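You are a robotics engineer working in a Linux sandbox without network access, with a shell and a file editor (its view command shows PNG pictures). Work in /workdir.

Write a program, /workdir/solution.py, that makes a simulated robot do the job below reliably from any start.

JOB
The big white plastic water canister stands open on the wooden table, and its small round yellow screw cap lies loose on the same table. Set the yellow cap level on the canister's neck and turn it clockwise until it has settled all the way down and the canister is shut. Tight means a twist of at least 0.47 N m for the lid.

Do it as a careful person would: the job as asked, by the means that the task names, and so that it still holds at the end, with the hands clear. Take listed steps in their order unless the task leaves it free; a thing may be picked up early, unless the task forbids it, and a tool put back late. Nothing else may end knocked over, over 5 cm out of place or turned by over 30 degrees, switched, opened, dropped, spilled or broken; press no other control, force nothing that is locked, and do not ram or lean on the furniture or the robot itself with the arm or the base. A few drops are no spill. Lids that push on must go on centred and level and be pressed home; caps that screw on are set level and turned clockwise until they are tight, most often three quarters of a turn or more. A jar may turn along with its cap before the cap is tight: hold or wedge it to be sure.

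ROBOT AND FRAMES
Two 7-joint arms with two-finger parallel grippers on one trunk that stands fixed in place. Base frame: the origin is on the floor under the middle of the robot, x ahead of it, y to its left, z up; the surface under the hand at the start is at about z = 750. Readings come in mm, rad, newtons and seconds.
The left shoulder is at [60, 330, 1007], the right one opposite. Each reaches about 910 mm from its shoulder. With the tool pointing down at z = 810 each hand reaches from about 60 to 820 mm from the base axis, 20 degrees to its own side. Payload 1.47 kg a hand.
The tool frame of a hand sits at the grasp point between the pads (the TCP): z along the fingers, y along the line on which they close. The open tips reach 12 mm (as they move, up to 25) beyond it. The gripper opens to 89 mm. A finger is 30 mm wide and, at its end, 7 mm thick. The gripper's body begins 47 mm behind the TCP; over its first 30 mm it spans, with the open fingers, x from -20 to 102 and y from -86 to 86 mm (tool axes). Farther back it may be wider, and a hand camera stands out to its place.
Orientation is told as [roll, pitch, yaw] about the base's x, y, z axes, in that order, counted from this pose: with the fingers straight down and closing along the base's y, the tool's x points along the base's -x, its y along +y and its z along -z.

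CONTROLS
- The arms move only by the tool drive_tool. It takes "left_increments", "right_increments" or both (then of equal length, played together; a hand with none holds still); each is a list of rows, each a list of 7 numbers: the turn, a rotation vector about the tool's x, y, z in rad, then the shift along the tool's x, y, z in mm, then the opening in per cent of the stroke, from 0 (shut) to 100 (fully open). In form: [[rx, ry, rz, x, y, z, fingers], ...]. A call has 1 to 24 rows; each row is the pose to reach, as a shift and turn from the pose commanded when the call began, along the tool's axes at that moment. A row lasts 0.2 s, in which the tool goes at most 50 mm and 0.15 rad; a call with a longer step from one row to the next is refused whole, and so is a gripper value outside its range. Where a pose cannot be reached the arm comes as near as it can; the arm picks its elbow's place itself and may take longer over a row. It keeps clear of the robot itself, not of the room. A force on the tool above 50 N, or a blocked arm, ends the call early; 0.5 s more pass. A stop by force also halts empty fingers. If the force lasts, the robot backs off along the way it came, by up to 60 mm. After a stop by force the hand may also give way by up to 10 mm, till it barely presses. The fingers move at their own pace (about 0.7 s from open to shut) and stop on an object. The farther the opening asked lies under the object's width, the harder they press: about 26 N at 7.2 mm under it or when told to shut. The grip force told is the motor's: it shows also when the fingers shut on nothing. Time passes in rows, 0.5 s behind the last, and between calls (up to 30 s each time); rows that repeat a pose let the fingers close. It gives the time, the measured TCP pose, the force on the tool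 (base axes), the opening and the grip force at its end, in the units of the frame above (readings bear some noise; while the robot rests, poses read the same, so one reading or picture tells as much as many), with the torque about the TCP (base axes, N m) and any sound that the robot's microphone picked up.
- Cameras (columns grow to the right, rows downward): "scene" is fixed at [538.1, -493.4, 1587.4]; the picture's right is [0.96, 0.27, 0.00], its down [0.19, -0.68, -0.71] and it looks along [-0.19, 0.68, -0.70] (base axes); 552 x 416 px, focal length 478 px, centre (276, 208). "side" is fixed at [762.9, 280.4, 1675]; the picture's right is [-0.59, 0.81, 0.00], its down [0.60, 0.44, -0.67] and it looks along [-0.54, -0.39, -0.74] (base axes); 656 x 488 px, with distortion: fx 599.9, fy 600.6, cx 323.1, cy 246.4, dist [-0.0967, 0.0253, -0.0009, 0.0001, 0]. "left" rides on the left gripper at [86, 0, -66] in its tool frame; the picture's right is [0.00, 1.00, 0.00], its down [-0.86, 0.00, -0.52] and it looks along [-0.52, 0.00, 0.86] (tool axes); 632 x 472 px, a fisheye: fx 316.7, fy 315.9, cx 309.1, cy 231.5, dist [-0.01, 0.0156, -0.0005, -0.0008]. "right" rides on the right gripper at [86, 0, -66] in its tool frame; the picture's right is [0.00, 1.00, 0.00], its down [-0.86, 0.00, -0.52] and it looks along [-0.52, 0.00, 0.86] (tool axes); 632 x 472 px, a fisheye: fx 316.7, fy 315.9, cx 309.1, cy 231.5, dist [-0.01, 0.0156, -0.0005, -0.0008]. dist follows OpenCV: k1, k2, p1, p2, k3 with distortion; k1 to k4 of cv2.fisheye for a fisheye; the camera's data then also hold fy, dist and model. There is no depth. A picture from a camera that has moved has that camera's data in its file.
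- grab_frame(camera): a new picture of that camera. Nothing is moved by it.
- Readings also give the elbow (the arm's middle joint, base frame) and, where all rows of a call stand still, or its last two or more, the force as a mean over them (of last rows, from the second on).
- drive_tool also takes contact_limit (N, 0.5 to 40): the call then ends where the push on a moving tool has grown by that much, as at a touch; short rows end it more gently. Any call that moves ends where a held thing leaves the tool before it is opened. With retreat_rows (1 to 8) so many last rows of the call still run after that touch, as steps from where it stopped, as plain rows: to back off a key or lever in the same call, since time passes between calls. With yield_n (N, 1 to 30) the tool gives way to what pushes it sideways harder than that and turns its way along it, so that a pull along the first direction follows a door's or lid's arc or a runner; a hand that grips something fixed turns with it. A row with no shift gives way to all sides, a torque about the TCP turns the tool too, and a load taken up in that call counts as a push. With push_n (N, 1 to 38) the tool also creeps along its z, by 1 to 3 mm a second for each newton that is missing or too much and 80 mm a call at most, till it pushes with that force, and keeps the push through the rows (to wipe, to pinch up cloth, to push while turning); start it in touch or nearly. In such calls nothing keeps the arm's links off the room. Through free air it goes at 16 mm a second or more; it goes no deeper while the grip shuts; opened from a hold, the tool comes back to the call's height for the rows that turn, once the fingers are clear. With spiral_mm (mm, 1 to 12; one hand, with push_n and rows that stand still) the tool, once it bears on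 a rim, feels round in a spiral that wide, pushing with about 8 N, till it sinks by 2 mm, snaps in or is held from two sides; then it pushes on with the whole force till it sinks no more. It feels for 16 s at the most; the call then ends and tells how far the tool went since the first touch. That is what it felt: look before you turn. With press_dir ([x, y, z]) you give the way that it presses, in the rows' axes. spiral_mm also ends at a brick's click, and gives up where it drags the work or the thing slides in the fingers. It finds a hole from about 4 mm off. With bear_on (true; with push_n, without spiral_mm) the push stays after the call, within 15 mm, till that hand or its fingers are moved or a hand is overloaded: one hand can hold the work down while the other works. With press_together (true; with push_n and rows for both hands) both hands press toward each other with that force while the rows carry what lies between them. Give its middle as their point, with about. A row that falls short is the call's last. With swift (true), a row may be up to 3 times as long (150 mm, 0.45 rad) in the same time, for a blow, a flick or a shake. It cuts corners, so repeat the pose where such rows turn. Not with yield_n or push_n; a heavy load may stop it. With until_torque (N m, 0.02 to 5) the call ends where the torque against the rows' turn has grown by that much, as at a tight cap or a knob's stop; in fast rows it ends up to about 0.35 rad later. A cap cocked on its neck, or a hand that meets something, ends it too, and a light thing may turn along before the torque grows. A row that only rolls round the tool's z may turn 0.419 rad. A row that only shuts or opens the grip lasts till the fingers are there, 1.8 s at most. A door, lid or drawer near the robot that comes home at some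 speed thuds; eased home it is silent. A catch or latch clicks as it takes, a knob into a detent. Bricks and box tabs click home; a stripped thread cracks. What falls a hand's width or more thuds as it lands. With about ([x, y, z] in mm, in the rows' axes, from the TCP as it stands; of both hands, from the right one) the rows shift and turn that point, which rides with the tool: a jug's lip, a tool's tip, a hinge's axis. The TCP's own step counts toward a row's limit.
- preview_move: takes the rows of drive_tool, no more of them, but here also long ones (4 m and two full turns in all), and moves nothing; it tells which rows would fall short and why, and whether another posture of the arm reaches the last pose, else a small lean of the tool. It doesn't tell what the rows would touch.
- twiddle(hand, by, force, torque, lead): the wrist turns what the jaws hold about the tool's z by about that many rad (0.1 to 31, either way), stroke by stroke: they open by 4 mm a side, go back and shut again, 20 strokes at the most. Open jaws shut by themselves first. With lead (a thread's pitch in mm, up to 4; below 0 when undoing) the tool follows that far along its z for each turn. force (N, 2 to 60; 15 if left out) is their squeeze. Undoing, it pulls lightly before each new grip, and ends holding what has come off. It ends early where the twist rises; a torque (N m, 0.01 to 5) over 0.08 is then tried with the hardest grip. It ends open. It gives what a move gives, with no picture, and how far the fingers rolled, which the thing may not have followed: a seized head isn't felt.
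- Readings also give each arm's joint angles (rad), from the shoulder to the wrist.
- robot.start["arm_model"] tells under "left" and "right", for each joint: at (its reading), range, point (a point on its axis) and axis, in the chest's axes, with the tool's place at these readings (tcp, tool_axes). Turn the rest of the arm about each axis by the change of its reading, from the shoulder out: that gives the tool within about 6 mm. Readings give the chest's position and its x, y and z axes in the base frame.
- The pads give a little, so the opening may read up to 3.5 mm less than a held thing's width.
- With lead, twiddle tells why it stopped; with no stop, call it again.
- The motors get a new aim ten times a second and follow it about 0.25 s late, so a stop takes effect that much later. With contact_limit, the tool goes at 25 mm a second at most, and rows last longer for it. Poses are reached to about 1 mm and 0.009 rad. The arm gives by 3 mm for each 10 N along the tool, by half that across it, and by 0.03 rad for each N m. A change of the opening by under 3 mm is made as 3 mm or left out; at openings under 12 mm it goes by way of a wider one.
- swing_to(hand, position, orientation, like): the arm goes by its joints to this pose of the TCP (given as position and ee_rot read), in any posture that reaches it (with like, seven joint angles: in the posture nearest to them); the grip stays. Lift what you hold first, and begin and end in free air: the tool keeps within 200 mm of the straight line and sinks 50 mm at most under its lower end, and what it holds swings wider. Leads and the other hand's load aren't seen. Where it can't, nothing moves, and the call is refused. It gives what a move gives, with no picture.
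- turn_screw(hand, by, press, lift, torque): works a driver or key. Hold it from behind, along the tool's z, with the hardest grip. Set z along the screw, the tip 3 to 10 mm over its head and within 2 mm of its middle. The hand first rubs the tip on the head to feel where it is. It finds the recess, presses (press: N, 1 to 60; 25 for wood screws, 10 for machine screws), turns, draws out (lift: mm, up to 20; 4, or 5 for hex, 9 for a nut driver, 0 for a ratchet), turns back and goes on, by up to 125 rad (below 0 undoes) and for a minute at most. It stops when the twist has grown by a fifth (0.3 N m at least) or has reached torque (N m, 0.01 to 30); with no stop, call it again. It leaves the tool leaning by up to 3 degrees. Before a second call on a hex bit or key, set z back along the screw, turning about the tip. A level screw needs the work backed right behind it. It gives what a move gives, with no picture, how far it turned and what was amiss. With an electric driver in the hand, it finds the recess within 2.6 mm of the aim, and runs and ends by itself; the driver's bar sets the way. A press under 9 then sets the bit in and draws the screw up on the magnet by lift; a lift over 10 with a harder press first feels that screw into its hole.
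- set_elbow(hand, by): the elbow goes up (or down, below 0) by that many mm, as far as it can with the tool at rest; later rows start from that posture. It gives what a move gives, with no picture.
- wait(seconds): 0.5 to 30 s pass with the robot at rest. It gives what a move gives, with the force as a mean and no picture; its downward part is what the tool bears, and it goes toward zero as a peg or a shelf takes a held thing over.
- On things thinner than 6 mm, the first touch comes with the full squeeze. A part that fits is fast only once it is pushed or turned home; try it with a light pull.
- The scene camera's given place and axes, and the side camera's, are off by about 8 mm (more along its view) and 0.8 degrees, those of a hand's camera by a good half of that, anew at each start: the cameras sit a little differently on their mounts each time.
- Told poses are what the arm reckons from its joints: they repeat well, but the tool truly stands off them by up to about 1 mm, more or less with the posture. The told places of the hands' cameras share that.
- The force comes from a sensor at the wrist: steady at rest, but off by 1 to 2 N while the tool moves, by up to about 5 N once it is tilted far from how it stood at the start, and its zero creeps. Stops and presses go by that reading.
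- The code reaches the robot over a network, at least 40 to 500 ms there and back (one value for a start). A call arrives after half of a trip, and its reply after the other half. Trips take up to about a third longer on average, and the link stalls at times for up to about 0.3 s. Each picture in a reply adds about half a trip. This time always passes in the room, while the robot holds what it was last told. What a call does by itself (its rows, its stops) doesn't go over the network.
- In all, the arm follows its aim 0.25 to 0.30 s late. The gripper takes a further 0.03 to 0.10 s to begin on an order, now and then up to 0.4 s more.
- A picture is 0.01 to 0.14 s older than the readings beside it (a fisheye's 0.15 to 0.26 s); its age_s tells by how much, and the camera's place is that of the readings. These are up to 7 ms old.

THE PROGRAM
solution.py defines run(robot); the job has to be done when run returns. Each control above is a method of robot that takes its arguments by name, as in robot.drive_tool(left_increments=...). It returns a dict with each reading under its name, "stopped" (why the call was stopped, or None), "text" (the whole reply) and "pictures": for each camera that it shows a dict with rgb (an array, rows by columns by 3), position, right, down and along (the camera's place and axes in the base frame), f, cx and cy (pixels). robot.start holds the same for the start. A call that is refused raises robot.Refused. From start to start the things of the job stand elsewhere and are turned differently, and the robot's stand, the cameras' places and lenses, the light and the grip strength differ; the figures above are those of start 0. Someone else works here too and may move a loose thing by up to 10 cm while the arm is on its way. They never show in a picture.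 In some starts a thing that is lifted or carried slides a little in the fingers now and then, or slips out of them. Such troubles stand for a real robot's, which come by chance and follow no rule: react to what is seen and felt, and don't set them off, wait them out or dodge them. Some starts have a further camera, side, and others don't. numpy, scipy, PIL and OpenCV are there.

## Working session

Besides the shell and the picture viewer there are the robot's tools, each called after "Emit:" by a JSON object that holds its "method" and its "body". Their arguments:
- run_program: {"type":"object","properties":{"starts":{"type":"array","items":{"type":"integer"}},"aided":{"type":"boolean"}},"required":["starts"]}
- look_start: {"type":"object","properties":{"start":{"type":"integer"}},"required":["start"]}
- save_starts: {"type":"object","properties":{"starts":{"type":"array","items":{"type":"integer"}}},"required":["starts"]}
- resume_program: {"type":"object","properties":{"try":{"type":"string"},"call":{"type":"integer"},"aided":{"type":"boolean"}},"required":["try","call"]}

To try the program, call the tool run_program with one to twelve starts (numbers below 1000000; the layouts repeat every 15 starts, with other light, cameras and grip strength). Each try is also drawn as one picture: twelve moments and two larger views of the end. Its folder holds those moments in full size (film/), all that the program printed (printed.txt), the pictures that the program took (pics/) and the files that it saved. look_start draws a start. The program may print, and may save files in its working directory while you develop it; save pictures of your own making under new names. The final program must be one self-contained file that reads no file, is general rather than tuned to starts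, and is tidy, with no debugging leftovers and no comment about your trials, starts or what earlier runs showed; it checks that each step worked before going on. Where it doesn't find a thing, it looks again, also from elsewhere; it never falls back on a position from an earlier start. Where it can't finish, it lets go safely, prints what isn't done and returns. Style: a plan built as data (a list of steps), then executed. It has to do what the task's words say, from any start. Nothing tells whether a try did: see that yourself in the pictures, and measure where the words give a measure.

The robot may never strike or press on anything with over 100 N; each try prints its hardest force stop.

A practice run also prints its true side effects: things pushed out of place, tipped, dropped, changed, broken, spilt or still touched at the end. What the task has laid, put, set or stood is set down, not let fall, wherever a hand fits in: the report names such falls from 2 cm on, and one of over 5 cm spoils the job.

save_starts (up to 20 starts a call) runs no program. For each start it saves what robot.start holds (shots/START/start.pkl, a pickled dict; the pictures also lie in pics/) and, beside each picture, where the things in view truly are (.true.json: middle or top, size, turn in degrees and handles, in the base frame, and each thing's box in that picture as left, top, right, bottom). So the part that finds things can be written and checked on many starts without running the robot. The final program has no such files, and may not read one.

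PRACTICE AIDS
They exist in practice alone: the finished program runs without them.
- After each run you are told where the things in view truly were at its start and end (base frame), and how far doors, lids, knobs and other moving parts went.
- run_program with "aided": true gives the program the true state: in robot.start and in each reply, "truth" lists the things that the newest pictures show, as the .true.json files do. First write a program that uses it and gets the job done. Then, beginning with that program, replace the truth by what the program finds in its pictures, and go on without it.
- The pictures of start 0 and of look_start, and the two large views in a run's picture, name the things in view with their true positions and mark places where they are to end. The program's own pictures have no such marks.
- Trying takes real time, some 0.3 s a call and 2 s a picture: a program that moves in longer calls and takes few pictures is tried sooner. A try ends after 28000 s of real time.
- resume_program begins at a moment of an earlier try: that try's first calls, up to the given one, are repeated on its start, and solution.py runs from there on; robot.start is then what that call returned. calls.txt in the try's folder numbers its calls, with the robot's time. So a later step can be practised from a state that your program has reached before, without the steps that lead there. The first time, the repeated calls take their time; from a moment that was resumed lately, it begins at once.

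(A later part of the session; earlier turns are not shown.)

View /workdir/my/z.png

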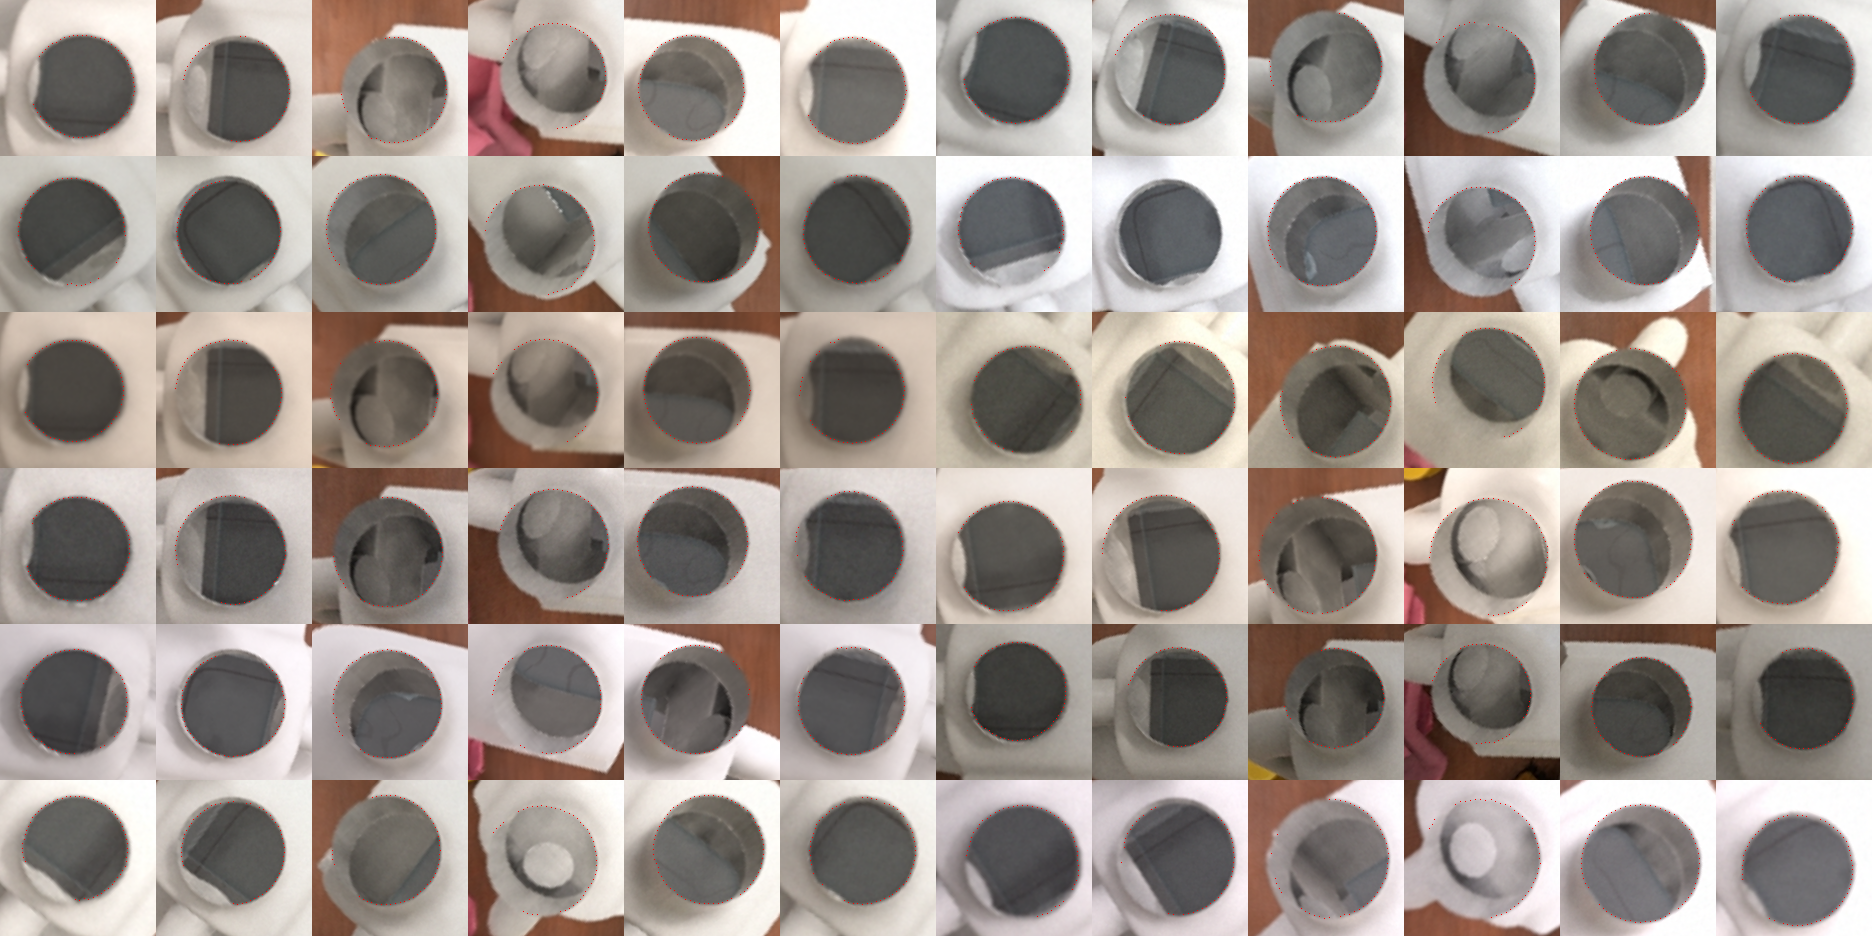

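```bash
cd /workdir && ls -la . src my runs 2>/dev/null | head -120 && cat build.sh && cat src/a_head.py src/b_vision.py
```

```text
.:
total 56
drwxr-xr-x  8 agent agent  4096 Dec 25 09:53 .
drwxr-xr-x 22 root  root   4096 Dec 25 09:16 ..
-rw-r--r--  1 agent agent   160 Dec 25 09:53 build.sh
drwxr-xr-x  2 agent agent  4096 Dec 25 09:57 my
drwxr-xr-x  2 agent agent  4096 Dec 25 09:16 pics
drwxr-xr-x 26 agent agent  4096 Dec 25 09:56 runs
drwxr-xr-x 17 agent agent  4096 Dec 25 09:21 shots
-rw-r--r--  1 agent agent 19977 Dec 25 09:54 solution.py
drwxr-xr-x  2 agent agent  4096 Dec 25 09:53 src
drwxr-xr-x  3 agent agent  4096 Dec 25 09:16 start0

my:
total 18964
drwxr-xr-x 2 agent agent    4096 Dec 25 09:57 .
drwxr-xr-x 8 agent agent    4096 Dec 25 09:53 ..
-rw-r--r-- 1 agent agent    1684 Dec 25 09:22 geo.py
-rw-r--r-- 1 agent agent     783 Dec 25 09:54 lib.py
-rw-r--r-- 1 agent agent 4371213 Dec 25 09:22 m_left.png
-rw-r--r-- 1 agent agent 4287489 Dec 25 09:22 m_right.png
-rw-r--r-- 1 agent agent 4178727 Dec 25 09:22 m_scene.png
-rw-r--r-- 1 agent agent 4264394 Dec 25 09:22 m_side.png
-rw-r--r-- 1 agent agent     808 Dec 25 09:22 montage.py
-rw-r--r-- 1 agent agent     176 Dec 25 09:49 mount0.npy
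-rw-r--r-- 1 agent agent    1657 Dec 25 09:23 p1.py
-rw-r--r-- 1 agent agent    1409 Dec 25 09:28 p2.py
-rw-r--r-- 1 agent agent     521 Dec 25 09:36 p3.py
-rw-r--r-- 1 agent agent     471 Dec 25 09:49 p4.py
-rw-r--r-- 1 agent agent     398 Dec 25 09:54 p5.py
-rw-r--r-- 1 agent agent    1614 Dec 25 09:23 probe_lib.py
-rw-r--r-- 1 agent agent     483 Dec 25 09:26 show.py
-rw-r--r-- 1 agent agent     972 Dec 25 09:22 t1.py
-rw-r--r-- 1 agent agent    1539 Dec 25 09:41 t2.py
-rw-r--r-- 1 agent agent    1102 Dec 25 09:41 t3.py
-rw-r--r-- 1 agent agent    1252 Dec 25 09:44 t4.py
-rw-r--r-- 1 agent agent     746 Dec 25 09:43 t5.py
-rw-r--r-- 1 agent agent    1585 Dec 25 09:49 t6.py
-rw-r--r-- 1 agent agent    1119 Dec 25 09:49 t7.py
-rw-r--r-- 1 agent agent     467 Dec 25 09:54 t8.py
-rw-r--r-- 1 agent agent     857 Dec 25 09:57 t9.py
-rw-r--r-- 1 agent agent 2208243 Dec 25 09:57 z.png
-rw-r--r-- 1 agent agent     634 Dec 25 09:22 zoom.py

runs:
total 104
drwxr-xr-x 26 agent agent 4096 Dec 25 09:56 .
drwxr-xr-x  8 agent agent 4096 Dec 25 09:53 ..
drwxr-xr-x  4 agent agent 4096 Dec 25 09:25 002_start0
drwxr-xr-x  4 agent agent 4096 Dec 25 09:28 003_start0
drwxr-xr-x  4 agent agent 4096 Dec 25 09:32 004_start0
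drwxr-xr-x  3 agent agent 4096 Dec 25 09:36 005_start0
drwxr-xr-x  3 agent agent 4096 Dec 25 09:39 006_start0
drwxr-xr-x  4 agent agent 4096 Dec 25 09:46 007_start0
drwxr-xr-x  4 agent agent 4096 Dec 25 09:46 007_start5
drwxr-xr-x  4 agent agent 4096 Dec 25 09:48 008_start0
drwxr-xr-x  4 agent agent 4096 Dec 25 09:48 008_start5
drwxr-xr-x  4 agent agent 4096 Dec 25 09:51 009_start0
drwxr-xr-x  4 agent agent 4096 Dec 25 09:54 010_start0
drwxr-xr-x  4 agent agent 4096 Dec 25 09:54 010_start5
drwxr-xr-x  4 agent agent 4096 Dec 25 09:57 011_start16
drwxr-xr-x  4 agent agent 4096 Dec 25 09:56 011_start17
drwxr-xr-x  4 agent agent 4096 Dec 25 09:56 011_start18
drwxr-xr-x  4 agent agent 4096 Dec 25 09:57 011_start19
drwxr-xr-x  4 agent agent 4096 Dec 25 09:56 011_start21
drwxr-xr-x  4 agent agent 4096 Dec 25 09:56 011_start22
drwxr-xr-x  4 agent agent 4096 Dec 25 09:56 011_start23
drwxr-xr-x  4 agent agent 4096 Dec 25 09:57 011_start24
drwxr-xr-x  4 agent agent 4096 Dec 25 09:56 011_start25
drwxr-xr-x  4 agent agent 4096 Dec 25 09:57 011_start26
drwxr-xr-x  4 agent agent 4096 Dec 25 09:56 011_start27
drwxr-xr-x  4 agent agent 4096 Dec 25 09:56 011_start29

src:
total 48
drwxr-xr-x 2 agent agent  4096 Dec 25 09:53 .
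drwxr-xr-x 8 agent agent  4096 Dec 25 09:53 ..
-rw-r--r-- 1 agent agent  1787 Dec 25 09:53 a_head.py
-rw-r--r-- 1 agent agent 12212 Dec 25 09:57 b_vision.py
-rw-r--r-- 1 agent agent  6094 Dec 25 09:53 c_motion.py
-rw-r--r-- 1 agent agent  3677 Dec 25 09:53 d_grasp.py
-rw-r--r-- 1 agent agent 10572 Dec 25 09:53 e_job.py
cat src/a_head.py src/b_vision.py src/c_motion.py src/d_grasp.py src/e_job.py "$@" > solution.py; python3 -c "import ast;ast.parse(open('solution.py').read())"
"""Screw the loose yellow cap onto the white water canister.

Lengths are in mm, angles in rad, forces in N and torques in N m; places are in the base frame.
"""
from collections import Counter, namedtuple

import cv2
import numpy as np
from scipy import ndimage
from scipy.optimize import least_squares
from scipy.spatial.transform import Rotation

# The things of the job.
TABLE_Z = 750.0                  # roughly; measured along with the mouth
CAN_HEIGHT = 268.0               # up to the neck's solid top
CAN_INNER_RADIUS = 55.0          # the largest upright cylinder inside the body
CAN_OUTER_RADIUS = 105.0         # the smallest one around it
MOUTH_HEIGHT = 255.7             # up to the dark round opening that the cameras see
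MOUTH_RADIUS = 20.45
CAP_RADIUS = 23.0
CAP_HEIGHT = 21.5
WORK_AREA = ((200.0, 820.0), (-560.0, 480.0))
WOOD_TINT = np.array([1.0, 0.66, 0.50])      # the table's colour under neutral light

UP = np.array([0.0, 0.0, 1.0])


class Trouble(Exception):
    """A step did not work; `resume` names the step to go on from, if not the step's usual one."""

    def __init__(self, what, resume=None):
        super().__init__(what)
        self.resume = resume


def wrap(angle):
    return (angle + np.pi) % (2 * np.pi) - np.pi


def circle(count):
    """Level unit vectors, evenly spread."""
    angles = np.arange(count) * 2 * np.pi / count
    return np.column_stack([np.cos(angles), np.sin(angles), np.zeros(count)])


def level_grid(xs, ys, z):
    """Points of a level grid, indexed [x, y]."""
    x, y = np.meshgrid(xs, ys, indexing="ij")
    return np.stack([x, y, np.full(x.shape, float(z))], axis=-1)


def apart(a, b):
    """Level distance between places."""
    return np.linalg.norm(np.asarray(a)[..., :2] - np.asarray(b)[..., :2], axis=-1)


# ---------------------------------------------------------------- pictures

class View:
    """One picture with its camera model and its colour masks."""

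    def __init__(self, picture, mount=None):
        self.told_position = np.array(picture["position"], float)
        self.told_axes = np.column_stack([picture[k] for k in ("right", "down", "along")]).astype(float)
        self.focal = np.array([picture["f"], picture.get("fy", picture["f"])], float)
        self.centre = np.array([picture["cx"], picture["cy"]], float)
        self.dist = np.array(picture.get("dist", np.zeros(5)), float)
        self.fisheye = picture.get("model") == "fisheye"
        self.set_mount(np.zeros(6) if mount is None else mount)
        self._classify(np.asarray(picture["rgb"]))

    def set_mount(self, mount):
        """Correct the told camera by a shift and a turn in its own axes."""
        self.position = self.told_position + self.told_axes @ mount[:3]
        self.axes = self.told_axes @ Rotation.from_rotvec(mount[3:]).as_matrix()

    def _classify(self, rgb):
        """Balance the colours on the table's wood, then tell wood, white and cap yellow apart."""
        rgb = cv2.GaussianBlur(rgb.astype(np.float32), (0, 0), 0.8)
        hue, sat, val = cv2.split(cv2.cvtColor(rgb, cv2.COLOR_RGB2HSV))
        brown = (hue > 8) & (hue < 30) & (sat > 0.36) & (val > 25)
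        wood = np.median(rgb[brown], axis=0) if brown.mean() > 0.02 else 120.0 * WOOD_TINT
        balanced = (rgb * WOOD_TINT / wood).astype(np.float32)
        hue, sat, val = cv2.split(cv2.cvtColor(balanced, cv2.COLOR_RGB2HSV))
        self.light = np.log(rgb.mean(axis=2) + 10.0)
        self.yellowness = balanced[..., 1] - balanced[..., 2]
        self.wood = (hue > 5) & (hue < 32) & (sat > 0.22) & (val > 0.15) & (val < 1.9)
        self.white = (sat < 0.2) & (val > 0.8)
        self.yellow = ndimage.binary_opening((hue > 33) & (hue < 54) & (sat > 0.4) & (val > 0.5), np.ones((4, 4)))

    def _bend(self, r):
        """The lens's radial factor at an angle (fisheye) or a tangent (other lenses) r."""
        terms = self.dist[:4] if self.fisheye else self.dist[[0, 1, 4]]
        return 1.0 + sum(k * r ** (2 * i + 2) for i, k in enumerate(terms))

    def project(self, points):
        local = (np.asarray(points, float) - self.position) @ self.axes
        side = np.maximum(np.linalg.norm(local[..., :2], axis=-1), 1e-9)
        angle = np.arctan2(side, local[..., 2])
        r = np.minimum(angle, 1.6) if self.fisheye else np.tan(np.minimum(angle, 1.0))
        return local[..., :2] * (r * self._bend(r) / side)[..., None] * self.focal + self.centre

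    def rays(self, pixels):
        flat = (np.asarray(pixels, float) - self.centre) / self.focal
        bent = np.maximum(np.linalg.norm(flat, axis=-1, keepdims=True), 1e-9)
        r = bent
        for _ in range(6):
            r = bent / self._bend(r)
        angle = r if self.fisheye else np.arctan(r)
        return np.concatenate([flat / bent * np.sin(angle), np.cos(angle)], axis=-1) @ self.axes.T

    def on_level(self, pixels, z):
        rays = self.rays(pixels)
        return self.position + rays * (z - self.position[2]) / np.minimum(rays[..., 2:], -1e-3)

    def sample(self, layer, points):
        """The values of a mask or layer where these points show."""
        return read_pixels(layer, self.project(points))


def read_pixels(layer, pixels):
    return ndimage.map_coordinates(layer.astype(np.float32), [pixels[..., 1], pixels[..., 0]], order=1)


# ---------------------------------------------------------------- the canister

RIM_WAYS = circle(72)


def find_canisters(views):
    """Rough places where the mouth may be, best first: over a tall white body with wood around it."""
    (x0, x1), (y0, y1) = WORK_AREA
    spots = level_grid(np.arange(x0, x1, 10.0), np.arange(y0, y1, 10.0), TABLE_Z)
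    body = np.vstack([circle(8) * 0.9 * CAN_INNER_RADIUS + UP * z for z in (10, 70, 130, 190)])
    around = circle(24) * (CAN_OUTER_RADIUS + 10)
    white = np.mean([view.sample(view.white, spots[:, :, None] + body) for view in views], axis=(0, 3))
    wood = np.max([view.sample(view.wood, spots[:, :, None] + around) for view in views], axis=0)
    score = ndimage.gaussian_filter(white * np.minimum(wood.mean(axis=2) / 0.6, 1.0), 1.5)
    peaks = (score == ndimage.maximum_filter(score, 15)) & (score > 0.65)
    return list(spots[peaks][np.argsort(-score[peaks])] + UP * MOUTH_HEIGHT)


def find_mouth(view, guess, reach):
    """The dark round mouth within `reach` of a guess, as (middle, pixels on its rim), or None.

    The search goes mostly by the half of the rim nearer to the camera, which always turns from dark to light;
    the far half borders on the lit inner wall. The radius is left a little free for a camera off its mount.
    """
    half = int(reach + 1.15 * MOUTH_RADIUS + 3)
    plane = level_grid(np.arange(-half, half + 1), np.arange(-half, half + 1), 0) + guess
    light = view.sample(view.light, plane)
    near = RIM_WAYS @ (view.position - guess) >= 0

    def seen_at(offset):
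        shift = np.array([[1.0, 0.0, -offset[1]], [0.0, 1.0, -offset[0]]])
        return cv2.warpAffine(light, shift, light.shape, borderMode=cv2.BORDER_REPLICATE)

    radii = MOUTH_RADIUS * np.arange(0.9, 1.13, 0.04)
    score = np.zeros((len(radii), *light.shape))
    for layer, radius in zip(score, radii):
        for way, weight in zip(RIM_WAYS, np.where(near, 1.0, 0.25)):
            layer += weight * np.clip(seen_at(way * (radius + 1.0)) - seen_at(way * (radius - 1.0)), 0.0, 0.2)
    score[:, apart(plane, guess) > reach] = 0
    layer, row, column = np.unravel_index(score.argmax(), score.shape)

    ring = np.r_[plane[row, column, :2], radii[layer]]
    for _ in range(2):
        edge, sharp, in_sight = rim_points(view, np.r_[ring[:2], guess[2]], ring[2])
        if sharp.sum() < 16:
            return None
        trust = np.where(near, 1.0, 0.5)[sharp]
        ring = least_squares(lambda x: np.r_[trust * (apart(edge[sharp], x) - x[2]), 0.5 * (x[2] - radii[layer])],
                             ring, loss="cauchy", f_scale=0.25).x
    on_rim = sharp & (np.abs(apart(edge, ring) - ring[2]) < 0.5)
    if (on_rim & near).sum() < max(16, 0.7 * (in_sight & near).sum()):
        return None
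    return np.r_[ring[:2], guess[2]], view.project(edge[on_rim])


def rim_points(view, middle, radius):
    """For each spoke of a ring: where the picture turns from dark to light, whether it does so sharply there,
    and whether the cap leaves that spot in sight."""
    spokes = middle + RIM_WAYS[:, None] * (radius + np.arange(-1.5, 1.55, 0.1))[:, None]
    out = RIM_WAYS[:, None] * 0.6
    rise = view.sample(view.light, spokes + out) - view.sample(view.light, spokes - out)
    peak = rise.argmax(axis=1)
    in_sight = (view.sample(view.yellow, spokes + 3 * out) + view.sample(view.yellow, spokes - 3 * out)).max(axis=1) < 0.1
    sharp = in_sight & (rise.max(axis=1) > 0.03) & (peak > 0) & (peak < spokes.shape[1] - 1)
    return spokes[np.arange(len(spokes)), peak], sharp, in_sight


def calibrate(sightings, guess):
    """Fit the mouth's place and the camera's mount error to (view, rim pixels) from several poses.

    Returns the place, the mount error and the worst view's misfit.
    """
    start = np.r_[guess[:2], TABLE_Z + MOUTH_HEIGHT, np.zeros(6)]
    doubt = np.array([1e3, 1e3, 3.0, 4.0, 4.0, 7.0, 0.008, 0.008, 0.008])

    def misfits(x):
        for view, _ in sightings:
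            view.set_mount(x[3:])
        return [apart(view.on_level(rim, x[2]), x[:3]) - MOUTH_RADIUS for view, rim in sightings]

    fit = least_squares(lambda x: np.concatenate([*misfits(x), (x - start) / doubt]), start, x_scale=doubt)
    return fit.x[:3], fit.x[3:], max(np.sqrt(np.mean(m ** 2)) for m in misfits(fit.x))


# ---------------------------------------------------------------- the cap

CapSighting = namedtuple("CapSighting", "middle axis")
CAP_EDGES = np.vstack([circle(60) * (CAP_RADIUS - inset) + UP * (z - CAP_HEIGHT / 2)
                       for inset, z in ((0.0, 0.0), (0.0, CAP_HEIGHT - 1.2), (0.8, CAP_HEIGHT))])
OUTWARD = circle(48)[:, :2]
FIT_RANGE = 25.0                 # how far a fitted number (mm or degrees) may get from its first guess


def yellow_patches(view, z):
    """Yellow patches that would be about the cap's size with their middle at height z: (place, outline)."""
    outlines, _ = cv2.findContours(view.yellow.astype(np.uint8), cv2.RETR_EXTERNAL, cv2.CHAIN_APPROX_NONE)
    patches = []
    for outline in outlines:
        hull = cv2.convexHull(outline)
        moments = cv2.moments(hull)
        if moments["m00"] < 60:
            continue
        place = view.on_level(np.array([moments["m10"], moments["m01"]]) / moments["m00"], z)
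        width = 2 * np.sqrt(moments["m00"] / np.pi) * np.linalg.norm(place - view.position) / view.focal[0]
        if 1.1 * CAP_RADIUS < width < 2.9 * CAP_RADIUS:
            patches.append((place, hull[:, 0].astype(float)))
    return patches


def find_caps(views, table_z):
    """Rough places where the cap may lie, best first: yellow patches of its size with wood around them."""
    (x0, x1), (y0, y1) = WORK_AREA
    found = []
    for view in views:
        for place, _ in yellow_patches(view, table_z + CAP_HEIGHT / 2):
            if x0 < place[0] < x1 and y0 < place[1] < y1:
                wood = view.sample(view.wood, place + circle(24) * (CAP_RADIUS + 20)).mean()
                seen_by_all = np.mean([other.sample(other.yellow, place + circle(8) * 12) for other in views])
                found.append((wood + seen_by_all, place))
    return [place for score, place in sorted(found, key=lambda entry: -entry[0]) if score > 0.5]


def fit_cap(view, outline, pose, start):
    """Fit the cap's outline to a yellow patch. `pose` turns the free numbers into (middle, turn of the cap).

    Returns a CapSighting, or None if the patch does not have the cap's shape.
    """
    def extremes(x):
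        middle, turn = pose(x)
        pixels = view.project(middle + turn.apply(CAP_EDGES))
        return pixels[(pixels @ OUTWARD.T).argmax(axis=0)]

    def solve(x, reach, use):
        return least_squares(lambda x: ((extremes(x) * OUTWARD).sum(axis=1) - reach)[use], x,
                             bounds=(start - FIT_RANGE, start + FIT_RANGE), loss="soft_l1", f_scale=0.5)

    fit = solve(start, (outline @ OUTWARD.T).max(axis=0) + 0.5, slice(None))
    for span in (5.0, 3.0):
        spokes = extremes(fit.x)[:, None] + OUTWARD[:, None] * np.arange(-span, span + 0.1, 0.2)[:, None]
        fall = (read_pixels(view.yellowness, spokes - OUTWARD[:, None])
                - read_pixels(view.yellowness, spokes + OUTWARD[:, None]))
        clear = fall.max(axis=1) > 0.12
        if clear.sum() < 24:
            return None
        edge = spokes[np.arange(len(OUTWARD)), fall.argmax(axis=1)]
        fit = solve(fit.x, (edge * OUTWARD).sum(axis=1), clear)
    middle, turn = pose(fit.x)
    pixels_per_mm = view.focal[0] / np.linalg.norm(middle - view.position)
    if np.sum(np.abs(fit.fun) < 0.6 + 0.8 * pixels_per_mm) < 0.65 * len(OUTWARD):
        return None
    return CapSighting(middle, turn.apply(UP))


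def level_cap(view, guess, reach):
    """The cap standing level within `reach` of a guess of its middle, at about that height, or None."""
    patches = sorted(yellow_patches(view, guess[2]), key=lambda patch: apart(patch[0], guess))
    for place, outline in patches:
        if apart(place, guess) < reach:
            cap = fit_cap(view, outline, lambda xy: (np.array([*xy, guess[2]]), Rotation.identity()), place[:2])
            if cap:
                return cap
    return None


def free_cap(view, guess, hinge):
    """The cap near a guess of its middle, free in place and free to tip about the direction `hinge`, or None."""
    patches = sorted(yellow_patches(view, guess[2]), key=lambda patch: apart(patch[0], guess))
    if not patches or apart(patches[0][0], guess) > 1.5 * CAP_RADIUS:
        return None
    place, outline = patches[0]
    return fit_cap(view, outline, lambda x: (x[:3], Rotation.from_rotvec(hinge * x[3], degrees=True)),
                   np.r_[place, 0.0])
```

```bash
cd /workdir && cat src/c_motion.py src/d_grasp.py src/e_job.py && cat my/lib.py my/t9.py
```

```text
# ---------------------------------------------------------------- the hands

TOOL_DOWN = np.diag([-1.0, 1.0, -1.0])
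SHOULDERS = {"left": np.array([60.0, 330.0, 1007.0]), "right": np.array([60.0, -330.0, 1007.0])}
WRIST_BEHIND, WRIST_ASIDE = 247.0, 76.0      # the wrist joint, from the TCP and from the tool's axis
WRIST_REACH = 638.0                          # from the shoulder, with the elbow still a little bent
CAMERA_IN_TOOL = np.array([86.0, 0.0, -66.0])
STROKE = 89.0
ROLL_LIMIT = 2.7                 # the wrist's range, counted from the camera pointing away from the shoulder
ROW_SHIFT, ROW_TURN, ROWS_A_CALL = 30.0, 0.13, 22


def tool_axes(heading, lean):
    """The tool turned by `heading` about the vertical, its body leaning by `lean` toward its camera."""
    return (Rotation.from_euler("z", heading).as_matrix() @ TOOL_DOWN
            @ Rotation.from_euler("y", -lean).as_matrix())


class Link:
    """The robot and its latest readings."""

    def __init__(self, robot):
        self.robot = robot
        self.readings = robot.start

    def call(self, control, **arguments):
        self.readings = getattr(self.robot, control)(**arguments)
        return self.readings["stopped"]

    def picture(self, camera):
        return self.robot.grab_frame(camera=camera)["pictures"][camera]


class Hand:
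    """One arm with its gripper and camera. The tool points down, turned by a heading and tipped by a lean."""

    def __init__(self, link, side):
        self.link, self.side = link, side
        self.gap = self.opening
        self.mount = None

    def _read(self, name):
        return np.array(self.link.readings[f"{self.side}_{name}"], float)

    @property
    def position(self):
        return self._read("position")

    @property
    def axes(self):
        return Rotation.from_euler("xyz", self._read("ee_rot")).as_matrix() @ TOOL_DOWN

    @property
    def heading(self):
        return np.arctan2(-self.axes[0, 1], self.axes[1, 1])

    @property
    def lean(self):
        return np.arcsin(-self.axes[2, 0])

    @property
    def roll(self):
        return wrap(self.heading - self.heading_at(self.position, 0.0))

    @property
    def opening(self):
        return float(self._read("opening"))

    @property
    def twist(self):
        """The torque that works against a clockwise turn."""
        return float(self._read("moment")[2])

    def heading_at(self, position, roll):
        """The heading that a roll of the wrist gives at a place."""
        out = position - SHOULDERS[self.side]
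        return np.arctan2(out[1], out[0]) + np.pi + roll

    def roll_at(self, position, heading):
        """The roll that comes nearest to a heading at a place."""
        return np.clip(wrap(heading - self.heading_at(position, 0.0)), -ROLL_LIMIT, ROLL_LIMIT)

    def wrist(self, position, axes):
        """Where the wrist joint is for a pose of the tool."""
        behind = position - WRIST_BEHIND * axes[:, 2]
        inward = SHOULDERS[self.side] - behind
        inward -= axes[:, 2] * (inward @ axes[:, 2])
        return behind + WRIST_ASIDE * inward / np.linalg.norm(inward)

    def overreach(self, position, axes):
        """By how much a pose lies beyond the arm's reach; below zero within it."""
        return np.linalg.norm(self.wrist(position, axes) - SHOULDERS[self.side]) - WRIST_REACH

    def within_reach(self, position, axes):
        """The position, drawn level toward the shoulder as far as the reach demands."""
        inward = (SHOULDERS[self.side] - position) * [1, 1, 0]
        for _ in range(8):
            position = position + max(self.overreach(position, axes), 0.0) * inward / np.linalg.norm(inward)
        return position

    def look(self):
        return View(self.link.picture(self.side), self.mount)

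    def drive(self, rows, **options):
        """Play rows of (turn, shift) with the fingers as last asked; returns why it stopped, or None."""
        fingers = float(np.clip(100.0 * self.gap / STROKE, 0.0, 100.0))
        rows = [[*map(float, row), fingers] for row in rows]
        return self.link.call("drive_tool", **{f"{self.side}_increments": rows}, **options)

    def fingers(self, gap):
        self.gap = gap
        self.drive([np.zeros(6)])

    def move(self, position, roll=None, lean=None, pace=ROW_SHIFT, **options):
        """Go to a pose, as straight as the reach allows, and come to rest; returns why it stopped early, or None."""
        roll = self.roll if roll is None else roll
        lean = self.lean if lean is None else lean
        first = np.r_[self.position, self.heading_at(self.position, self.roll), self.lean]
        way = np.r_[position, self.heading_at(position, roll), lean] - first
        count = int(max(np.linalg.norm(way[:3]) / pace, np.linalg.norm(way[3:]) / ROW_TURN)) + 1
        poses = []
        for pose in first + way * np.arange(1, count + 1)[:, None] / count:
            axes = tool_axes(*pose[3:])
            poses.append((self.within_reach(pose[:3], axes), axes))
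        for batch in range(0, count, ROWS_A_CALL):
            here, frame = self.position, self.axes
            rows = [np.r_[Rotation.from_matrix(frame.T @ axes).as_rotvec(), frame.T @ (place - here)]
                    for place, axes in poses[batch:batch + ROWS_A_CALL]]
            stopped = self.drive(rows + rows[-1:] * 2, **options)
            if stopped:
                return stopped
        return None

    def go(self, position, roll=None, lean=None, within=3.0, **options):
        """Move through free air to within so many mm of a pose."""
        roll = self.roll if roll is None else roll
        lean = self.lean if lean is None else lean
        for _ in range(3):
            stopped = self.move(position, roll, lean, **options)
            if stopped:
                raise Trouble(f"the {self.side} hand was stopped: {stopped}")
            miss = np.linalg.norm(self.position - position)
            if miss < within:
                return
        if miss > within + 3.0:
            raise Trouble(f"the {self.side} hand fell {miss:.0f} mm short")


# ---------------------------------------------------------------- room for the hand

GRASP_GAP = 67.0
TIP_REACH, FINGER_HALF_WIDTH = 23.7, 15.0    # of the fingers when they hold the cap
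TIP_MARGIN = 3.5                             # the tips stay this far above the cap's lower edge
CLUTTER_HEIGHT = 150.0                       # assumed for whatever else stands on the table
WANTED_ROOM = 22.0

# Corners of the fingers, their links, the gripper's body, its box and its camera, then the forearm's end.
HAND_CORNERS = np.vstack([
    [[x, side * y, z] for side in (-1, 1) for x, y, z in (
        (-15, 41, 20), (15, 41, 20), (-15, 52, -25), (15, 52, -25), (0, 78, -65),
        (-25, 50, -47), (25, 50, -47), (-37, 52, -140), (37, 52, -140),
        (-57, 19, -78), (-57, 19, -128), (100, 15, -63), (112, 15, -85))],
    circle(8) * 55 - UP * 160, circle(8) * 50 - UP * 210]).astype(float)
WRIST_CORNERS = circle(8) * 80 - UP * 45

Grasp = namedtuple("Grasp", "position roll lean")


class Room:
    """What stands around a place on the table, from a picture taken straight above that place."""
    CELL, HALF = 3.0, 240.0

    def __init__(self, view, place, mouth, table_z):
        steps = np.arange(-self.HALF, self.HALF + 1, self.CELL)
        cells = level_grid(place[0] + steps, place[1] + steps, table_z)
        taken = (view.sample(view.wood, cells) < 0.5) & (apart(cells, place) > CAP_RADIUS + 8)
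        taken = ndimage.binary_opening(taken, np.ones((2, 2)))
        canister = (taken & (apart(cells, mouth) < CAN_OUTER_RADIUS)) | (apart(cells, mouth) < CAN_INNER_RADIUS)
        self.corner = cells[0, 0, :2]
        self.to_canister = self._distances(canister), table_z + CAN_HEIGHT
        self.to_clutter = self._distances(taken), table_z + CLUTTER_HEIGHT

    def _distances(self, taken):
        if not taken.any():
            return np.full(taken.shape, self.HALF)
        return self.CELL * (ndimage.distance_transform_edt(~taken) - ndimage.distance_transform_edt(taken))

    def crowding(self, points):
        """Zero where all the points have the wanted room; grows as they near things, the canister above all."""
        cells = ((points[:, :2] - self.corner) / self.CELL).T
        total = 0.0
        for weight, (distances, top) in ((5.0, self.to_canister), (1.0, self.to_clutter)):
            room = np.maximum(ndimage.map_coordinates(distances, cells, order=1, mode="nearest"), points[:, 2] - top)
            total += weight * np.max(np.maximum(WANTED_ROOM - room, 0.0))
        return total


def grasp_position(cap_middle, axes):
    """The TCP's place that puts the fingers' lowest corner just above a level cap's lower edge."""
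    upright, tipped = -axes[2, 2], abs(axes[2, 0])
    lowest = TIP_REACH * upright + FINGER_HALF_WIDTH * tipped
    return cap_middle - axes[:, 2] * (lowest + TIP_MARGIN - CAP_HEIGHT / 2) / upright


def choose_grasp(hand, cap_middle, room):
    """The grasp with the most room, upright if may be; None if the cap is out of the hand's reach."""
    options = []
    for lean in (0.0, 0.17, 0.35, 0.52):
        for roll in np.linspace(-ROLL_LIMIT, ROLL_LIMIT, 37):
            axes = tool_axes(hand.heading_at(cap_middle, roll), lean)
            position = grasp_position(cap_middle, axes)
            if hand.overreach(position + UP * CAN_HEIGHT, axes) < -10:
                points = np.vstack([position + HAND_CORNERS @ axes.T, hand.wrist(position, axes) + WRIST_CORNERS])
                cost = room.crowding(points) + 40.0 * lean + 0.5 * abs(roll - 1.2)
                options.append((cost, Grasp(position, roll, lean)))
    return min(options, key=lambda option: option[0])[1] if options else None


# ---------------------------------------------------------------- the job

NEEDED_TWIST = 0.47
AIMED_TWIST = 0.62               # leaves a margin for the sensor's error
SURE_TWIST = 0.54                # enough, where the fingers or the canister slip before the aim is reached
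SNUG_TWIST = 0.2
THREAD_LEAD = 4.0 / (2 * np.pi)  # mm for each rad
SEAT_DEPTH = 16.0                # how far the cap slips over the neck before the thread takes it
REGRIP_GAP = 62.0
FIRST_ROLL = 2.4                 # strokes begin here and turn the roll down

# (roll, lean, distance from the mouth) of the views that measure the mouth and the camera's mount.
MOUTH_VIEWS = ((2.4, 0.4, 140.0), (2.4, 0.0, 55.0), (0.0, 0.0, 55.0), (-2.4, 0.0, 55.0), (0.0, -0.5, 100.0))


class Job:
    """The steps of the job, and what they have found out so far."""

    def __init__(self, robot):
        self.link = Link(robot)
        self.hands = [Hand(self.link, side) for side in ("right", "left")]
        self.hand = self.hands[0]
        self.views = [View(robot.start["pictures"][hand.side]) for hand in self.hands]
        self.canisters = []
        self.mouth = None
        self.cap = None
        self.grasp = None
        self.holding = False
        self.turned = 0.0

    @property
    def table_z(self):
        return self.mouth[2] - MOUTH_HEIGHT

    @property
    def travel_z(self):
        """A height of the TCP at which a held cap clears the neck."""
        return self.table_z + CAN_HEIGHT + 52.0

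    @property
    def other(self):
        return self.hands[self.hand is self.hands[0]]

    def rise(self):
        here = self.hand.position
        if here[2] < self.travel_z - 3:
            self.hand.go(np.r_[here[:2], self.travel_z], within=8.0)

    def park(self, hand):
        place = SHOULDERS[hand.side] * [1, 1.1, 1] + [250.0, 0.0, 240.0]
        if np.linalg.norm(hand.position - place) > 20:
            hand.go(place, np.clip(hand.roll, -ROLL_LIMIT, ROLL_LIMIT), 0.0, within=10.0)

    def view_mouth(self, guess, roll, lean, distance):
        axes = tool_axes(self.hand.heading_at(guess, roll), lean)
        self.hand.go(guess - axes[:, 2] * distance, roll, lean)
        return self.hand.look()

    def view_from_above(self, place):
        hand, lean = self.hand, -0.3
        axes = tool_axes(hand.heading_at(place, 0.0), lean)
        self.rise()
        hand.go(hand.within_reach(np.r_[place[:2], self.table_z + 430.0] - axes @ CAMERA_IN_TOOL, axes), 0.0, lean)
        return hand.look()

    # ---- steps

    def survey(self):
        self.canisters = find_canisters(self.views)
        if not self.canisters:
            raise Trouble("no canister in sight")

    def measure_mouth(self):
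        self.park(self.other)
        sightings, guess, reach = [], self.canisters[0], 50.0
        for roll, lean, distance in MOUTH_VIEWS:
            view = self.view_mouth(guess, roll, lean, distance)
            found = find_mouth(view, guess, reach)
            print("  mouth view", found and (found[0].round(1), len(found[1])))
            if found is None:
                raise Trouble("the mouth is not where the canister seemed to be")
            sightings.append((view, found[1]))
            guess, self.hand.mount, misfit = calibrate(sightings, found[0])
            reach = 15.0
        print("  mouth", guess.round(1), "mount", self.hand.mount.round(3), "misfit", round(misfit, 2))
        if misfit > 0.9:
            raise Trouble("the views of the mouth disagree")
        self.mouth = guess
        self.views += [view for view, _ in sightings]

    def locate_cap(self):
        guesses = find_caps(self.views, self.table_z)
        if not guesses:
            raise Trouble("no cap in sight")
        guess = guesses[0]
        for _ in range(3):
            view = self.view_from_above(guess)
            self.views = [view]
            cap = level_cap(view, guess, 160.0)
            if cap is None:
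                raise Trouble("the cap is not where it seemed to be")
            settled, guess = apart(cap.middle, guess) < 30, cap.middle
            if settled:
                break
        self.cap = cap.middle
        self.grasp = choose_grasp(self.hand, self.cap, Room(view, self.cap, self.mouth, self.table_z))
        print("  cap", self.cap.round(1), self.grasp)
        if self.grasp is None:
            raise Trouble("the cap is out of reach")

    def pick_cap(self):
        hand, (position, roll, lean) = self.hand, self.grasp
        hand.gap = GRASP_GAP
        hand.go(np.r_[position[:2], self.travel_z], roll, lean)
        for height, reach in ((60.0, 10.0), (0.0, 5.0)):
            hand.go(position + UP * height, roll, lean, within=1.5, contact_limit=6.0)
            cap = level_cap(hand.look(), self.cap, reach)
            print("  cap seen", cap and cap.middle.round(1))
            if cap is None:
                raise Trouble("the cap has been moved")
            self.cap = cap.middle
            position = grasp_position(self.cap, hand.axes)
        if np.linalg.norm(position - hand.position) > 1.5:
            hand.go(position, roll, lean, within=1.5, contact_limit=6.0)
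        hand.fingers(0.0)
        if abs(hand.opening - 2 * CAP_RADIUS) > 4.5:
            raise Trouble(f"the fingers shut to {hand.opening:.0f} mm, which is not the cap's width")
        self.holding = True
        view = hand.look()
        level, free = level_cap(view, self.cap, 8.0), free_cap(view, self.cap, hand.axes[:, 1])
        print("  held", level, free, hand.position, self.link.readings["right_finger_force"])
        if level is None or free is None:
            raise Trouble("the cap does not sit well between the fingers")
        self.held_middle = hand.axes.T @ (level.middle - hand.position)
        self.held_bias = hand.axes.T @ (free.middle - level.middle)
        self.tip_bias = np.cross(UP, free.axis) @ hand.axes[:, 1]
        self.rise()

    def cap_in_hand(self, view):
        """The held cap's middle in the tool's axes, and the angle by which it is off level."""
        hand = self.hand
        cap = free_cap(view, hand.position + hand.axes @ self.held_middle, hand.axes[:, 1])
        if cap is None or abs(hand.opening - 2 * CAP_RADIUS) > 4.5:
            raise Trouble("the cap is no longer in the fingers")
        middle = hand.axes.T @ (cap.middle - hand.position) - self.held_bias
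        return middle * [1, 0, 1], np.cross(UP, cap.axis) @ hand.axes[:, 1] - self.tip_bias

    def seat_cap(self):
        hand, lean = self.hand, self.grasp.lean
        axes = tool_axes(hand.heading_at(self.mouth, FIRST_ROLL), lean)
        hand.go(np.r_[(self.mouth - axes @ self.held_middle)[:2], self.travel_z], FIRST_ROLL, lean, within=1.5)
        view = hand.look()
        middle, tip = self.cap_in_hand(view)
        found = find_mouth(view, self.mouth, 8.0)
        print("  in hand", middle.round(1), self.held_middle.round(1), round(np.degrees(tip), 1), "mouth", found and (found[0].round(1), len(found[1])))
        if found is None:
            raise Trouble("the canister has been moved")
        on_rim = np.r_[self.mouth[:2], self.table_z + CAN_HEIGHT + CAP_HEIGHT / 2] - hand.axes @ middle
        hand.go(on_rim + UP * 5.0, FIRST_ROLL, lean, within=0.7)
        stopped = hand.move(on_rim - UP * (SEAT_DEPTH + 5), FIRST_ROLL, lean, pace=2.0, contact_limit=4.0)
        depth = on_rim[2] - hand.position[2]
        print("  seated", bool(stopped), hand.position, round(depth, 1), self.link.readings["right_contact_force"])
        if depth < SEAT_DEPTH - 4:
            raise Trouble("the cap did not slip over the neck")
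        self.cap = np.r_[self.mouth[:2], (hand.position + hand.axes @ middle)[2]]
        self.holding = False

    def regrip(self, roll):
        hand = self.hand
        hand.fingers(REGRIP_GAP)
        position = grasp_position(self.cap, TOOL_DOWN)
        hand.go(position + UP * 10, roll, 0.0)
        view = hand.look()
        print("  regrip", level_cap(view, self.cap, 8.0), free_cap(view, self.cap, hand.axes[:, 1]))
        hand.go(position, roll, 0.0, within=0.7, contact_limit=6.0)
        zero = hand.twist
        hand.fingers(0.0)
        print("   ", hand.position, hand.opening, self.link.readings["right_contact_force"], self.link.readings["right_finger_force"])
        if abs(hand.opening - 2 * CAP_RADIUS) > 4.5:
            raise Trouble(f"the fingers shut to {hand.opening:.0f} mm, which is not the cap's width")
        return zero

    def run_down(self):
        hand = self.hand
        for _ in range(4):
            self.regrip(FIRST_ROLL)
            for _ in range(2):
                roll, z = hand.roll, hand.position[2]
                stopped = hand.drive([[0, 0, 0.1 * row, 0, 0, 0] for row in range(1, 25)],
                                     push_n=4.0, until_torque=SNUG_TWIST)
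                self.turned += wrap(roll - hand.roll)
                self.cap[2] += hand.position[2] - z
                print("  stroke", round(self.turned, 2), hand.position, self.link.readings["right_contact_force"], hand.twist, stopped)
                if stopped:
                    return
        raise Trouble("the cap turns without getting tight")

    def tighten(self):
        hand = self.hand
        zero = self.regrip(np.clip(hand.roll, -1.5, FIRST_ROLL))
        twist, best, turned, log = 0.0, 0.0, 0.0, []
        while best < AIMED_TWIST and turned < 0.5:
            step = float(np.clip((AIMED_TWIST - twist) / 8, 0.03, 0.06))
            hand.drive([[0, 0, step, 0, 0, step * THREAD_LEAD]] * 4)
            twist, turned = hand.twist - zero, turned + step
            best = max(best, twist)
            log.append(round(twist, 2))
        print("  twists", zero, log, self.link.readings["right_contact_force"])
        if best < SURE_TWIST:
            raise Trouble(f"the twist reached only {best:.2f} N m")

    def withdraw(self):
        hand = self.hand
        hand.fingers(REGRIP_GAP)
        self.rise()
        view = hand.look()
        print("  end", level_cap(view, self.cap, 8.0), free_cap(view, self.cap, hand.axes[:, 1]), self.cap)
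        self.park(hand)


def run(robot):
    job = Job(robot)
    for step in (job.survey, job.measure_mouth, job.locate_cap, job.pick_cap, job.seat_cap, job.run_down, job.tighten, job.withdraw):
        try:
            step()
        except Trouble as trouble:
            print("TROUBLE", step.__name__, trouble, job.link.readings["text"][-300:])
            for camera in ("right", "left", "scene"):
                job.link.picture(camera)
            return
import pickle, json, time, glob, os, sys
exec(''.join(open(f'/workdir/src/{f}.py').read() for f in ('a_head','b_vision','c_motion','d_grasp')))
np.set_printoptions(precision=3,suppress=True,linewidth=200)
def load(path):
    p=json.load(open(path[:-4]+'.json'));p['rgb']=cv2.imread(path)[:,:,::-1].copy();return p
def pics(run,cam='right'): return sorted(glob.glob(f'/workdir/runs/{run}/pics/*_{cam}.png'))
def sheet(ims,n=3,name='/workdir/my/z.png'):
    ims=list(ims)
    while len(ims)%n: ims.append(ims[0]*0)
    cv2.imwrite(name,np.vstack([np.hstack(ims[i:i+n]) for i in range(0,len(ims),n)]))
def rect(p,v,C,half=40,res=6):
    st=np.arange(-half,half,1/res);pl=level_grid(st,st,0)+C
    return np.dstack([v.sample(p['rgb'][...,k],pl) for k in(2,1,0)]).astype(np.uint8).copy()
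exec(open('my/lib.py').read())
ims=[]
for d in sorted(glob.glob('runs/011_*')):
    run=d[5:];s=int(run.split('start')[1])
    C=np.array(json.load(open(f'shots/{s%15}/pics/000_right.true.json'))['things'][0]['centre']);C[2]=1005.7
    sg=[];o=[];t0=time.time()
    for f in pics(run)[1:]:
        p=load(f);v=View(p);r=find_mouth(v,C+[15,-20,0],50)
        im=rect(p,v,C,30,2.6)
        if r:
            sg.append((v,r[1]));o.append(len(r[1]))
            for e in v.on_level(r[1],C[2]): im[int((e[0]-C[0]+30)*2.6)%156,int((e[1]-C[1]+30)*2.6)%156]=(0,0,255)
        else:o.append(None)
        ims.append(im)
    c,m,e=calibrate(sg,C)
    rad=[np.mean(apart(v.on_level(rim,c[2]),c)) for v,rim in sg]
    c2,m2,e2=calibrate(sg[:5],C)
    print(s,o,(c-C).round(1),(c2-C).round(1),m.round(3),round(e,2),np.round(rad,2),round(time.time()-t0,1))
sheet(ims,12)
```

```bash
cd /workdir && python3 - <<'E'
import re
s=open('src/e_job.py').read()
s=re.sub(r'MOUTH_VIEWS = .*\n','MOUTH_VIEWS = ((0.0, -0.4, 130.0), (-1.2, -0.3, 130.0), (-1.6, 0.0, 60.0), (0.0, 0.0, 60.0), (1.6, 0.0, 60.0))\n',s)
s=s.replace('misfit > 0.9','misfit > 1.3')
open('src/e_job.py','w').write(s)
E
sh build.sh
```

```text
(no output)
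```

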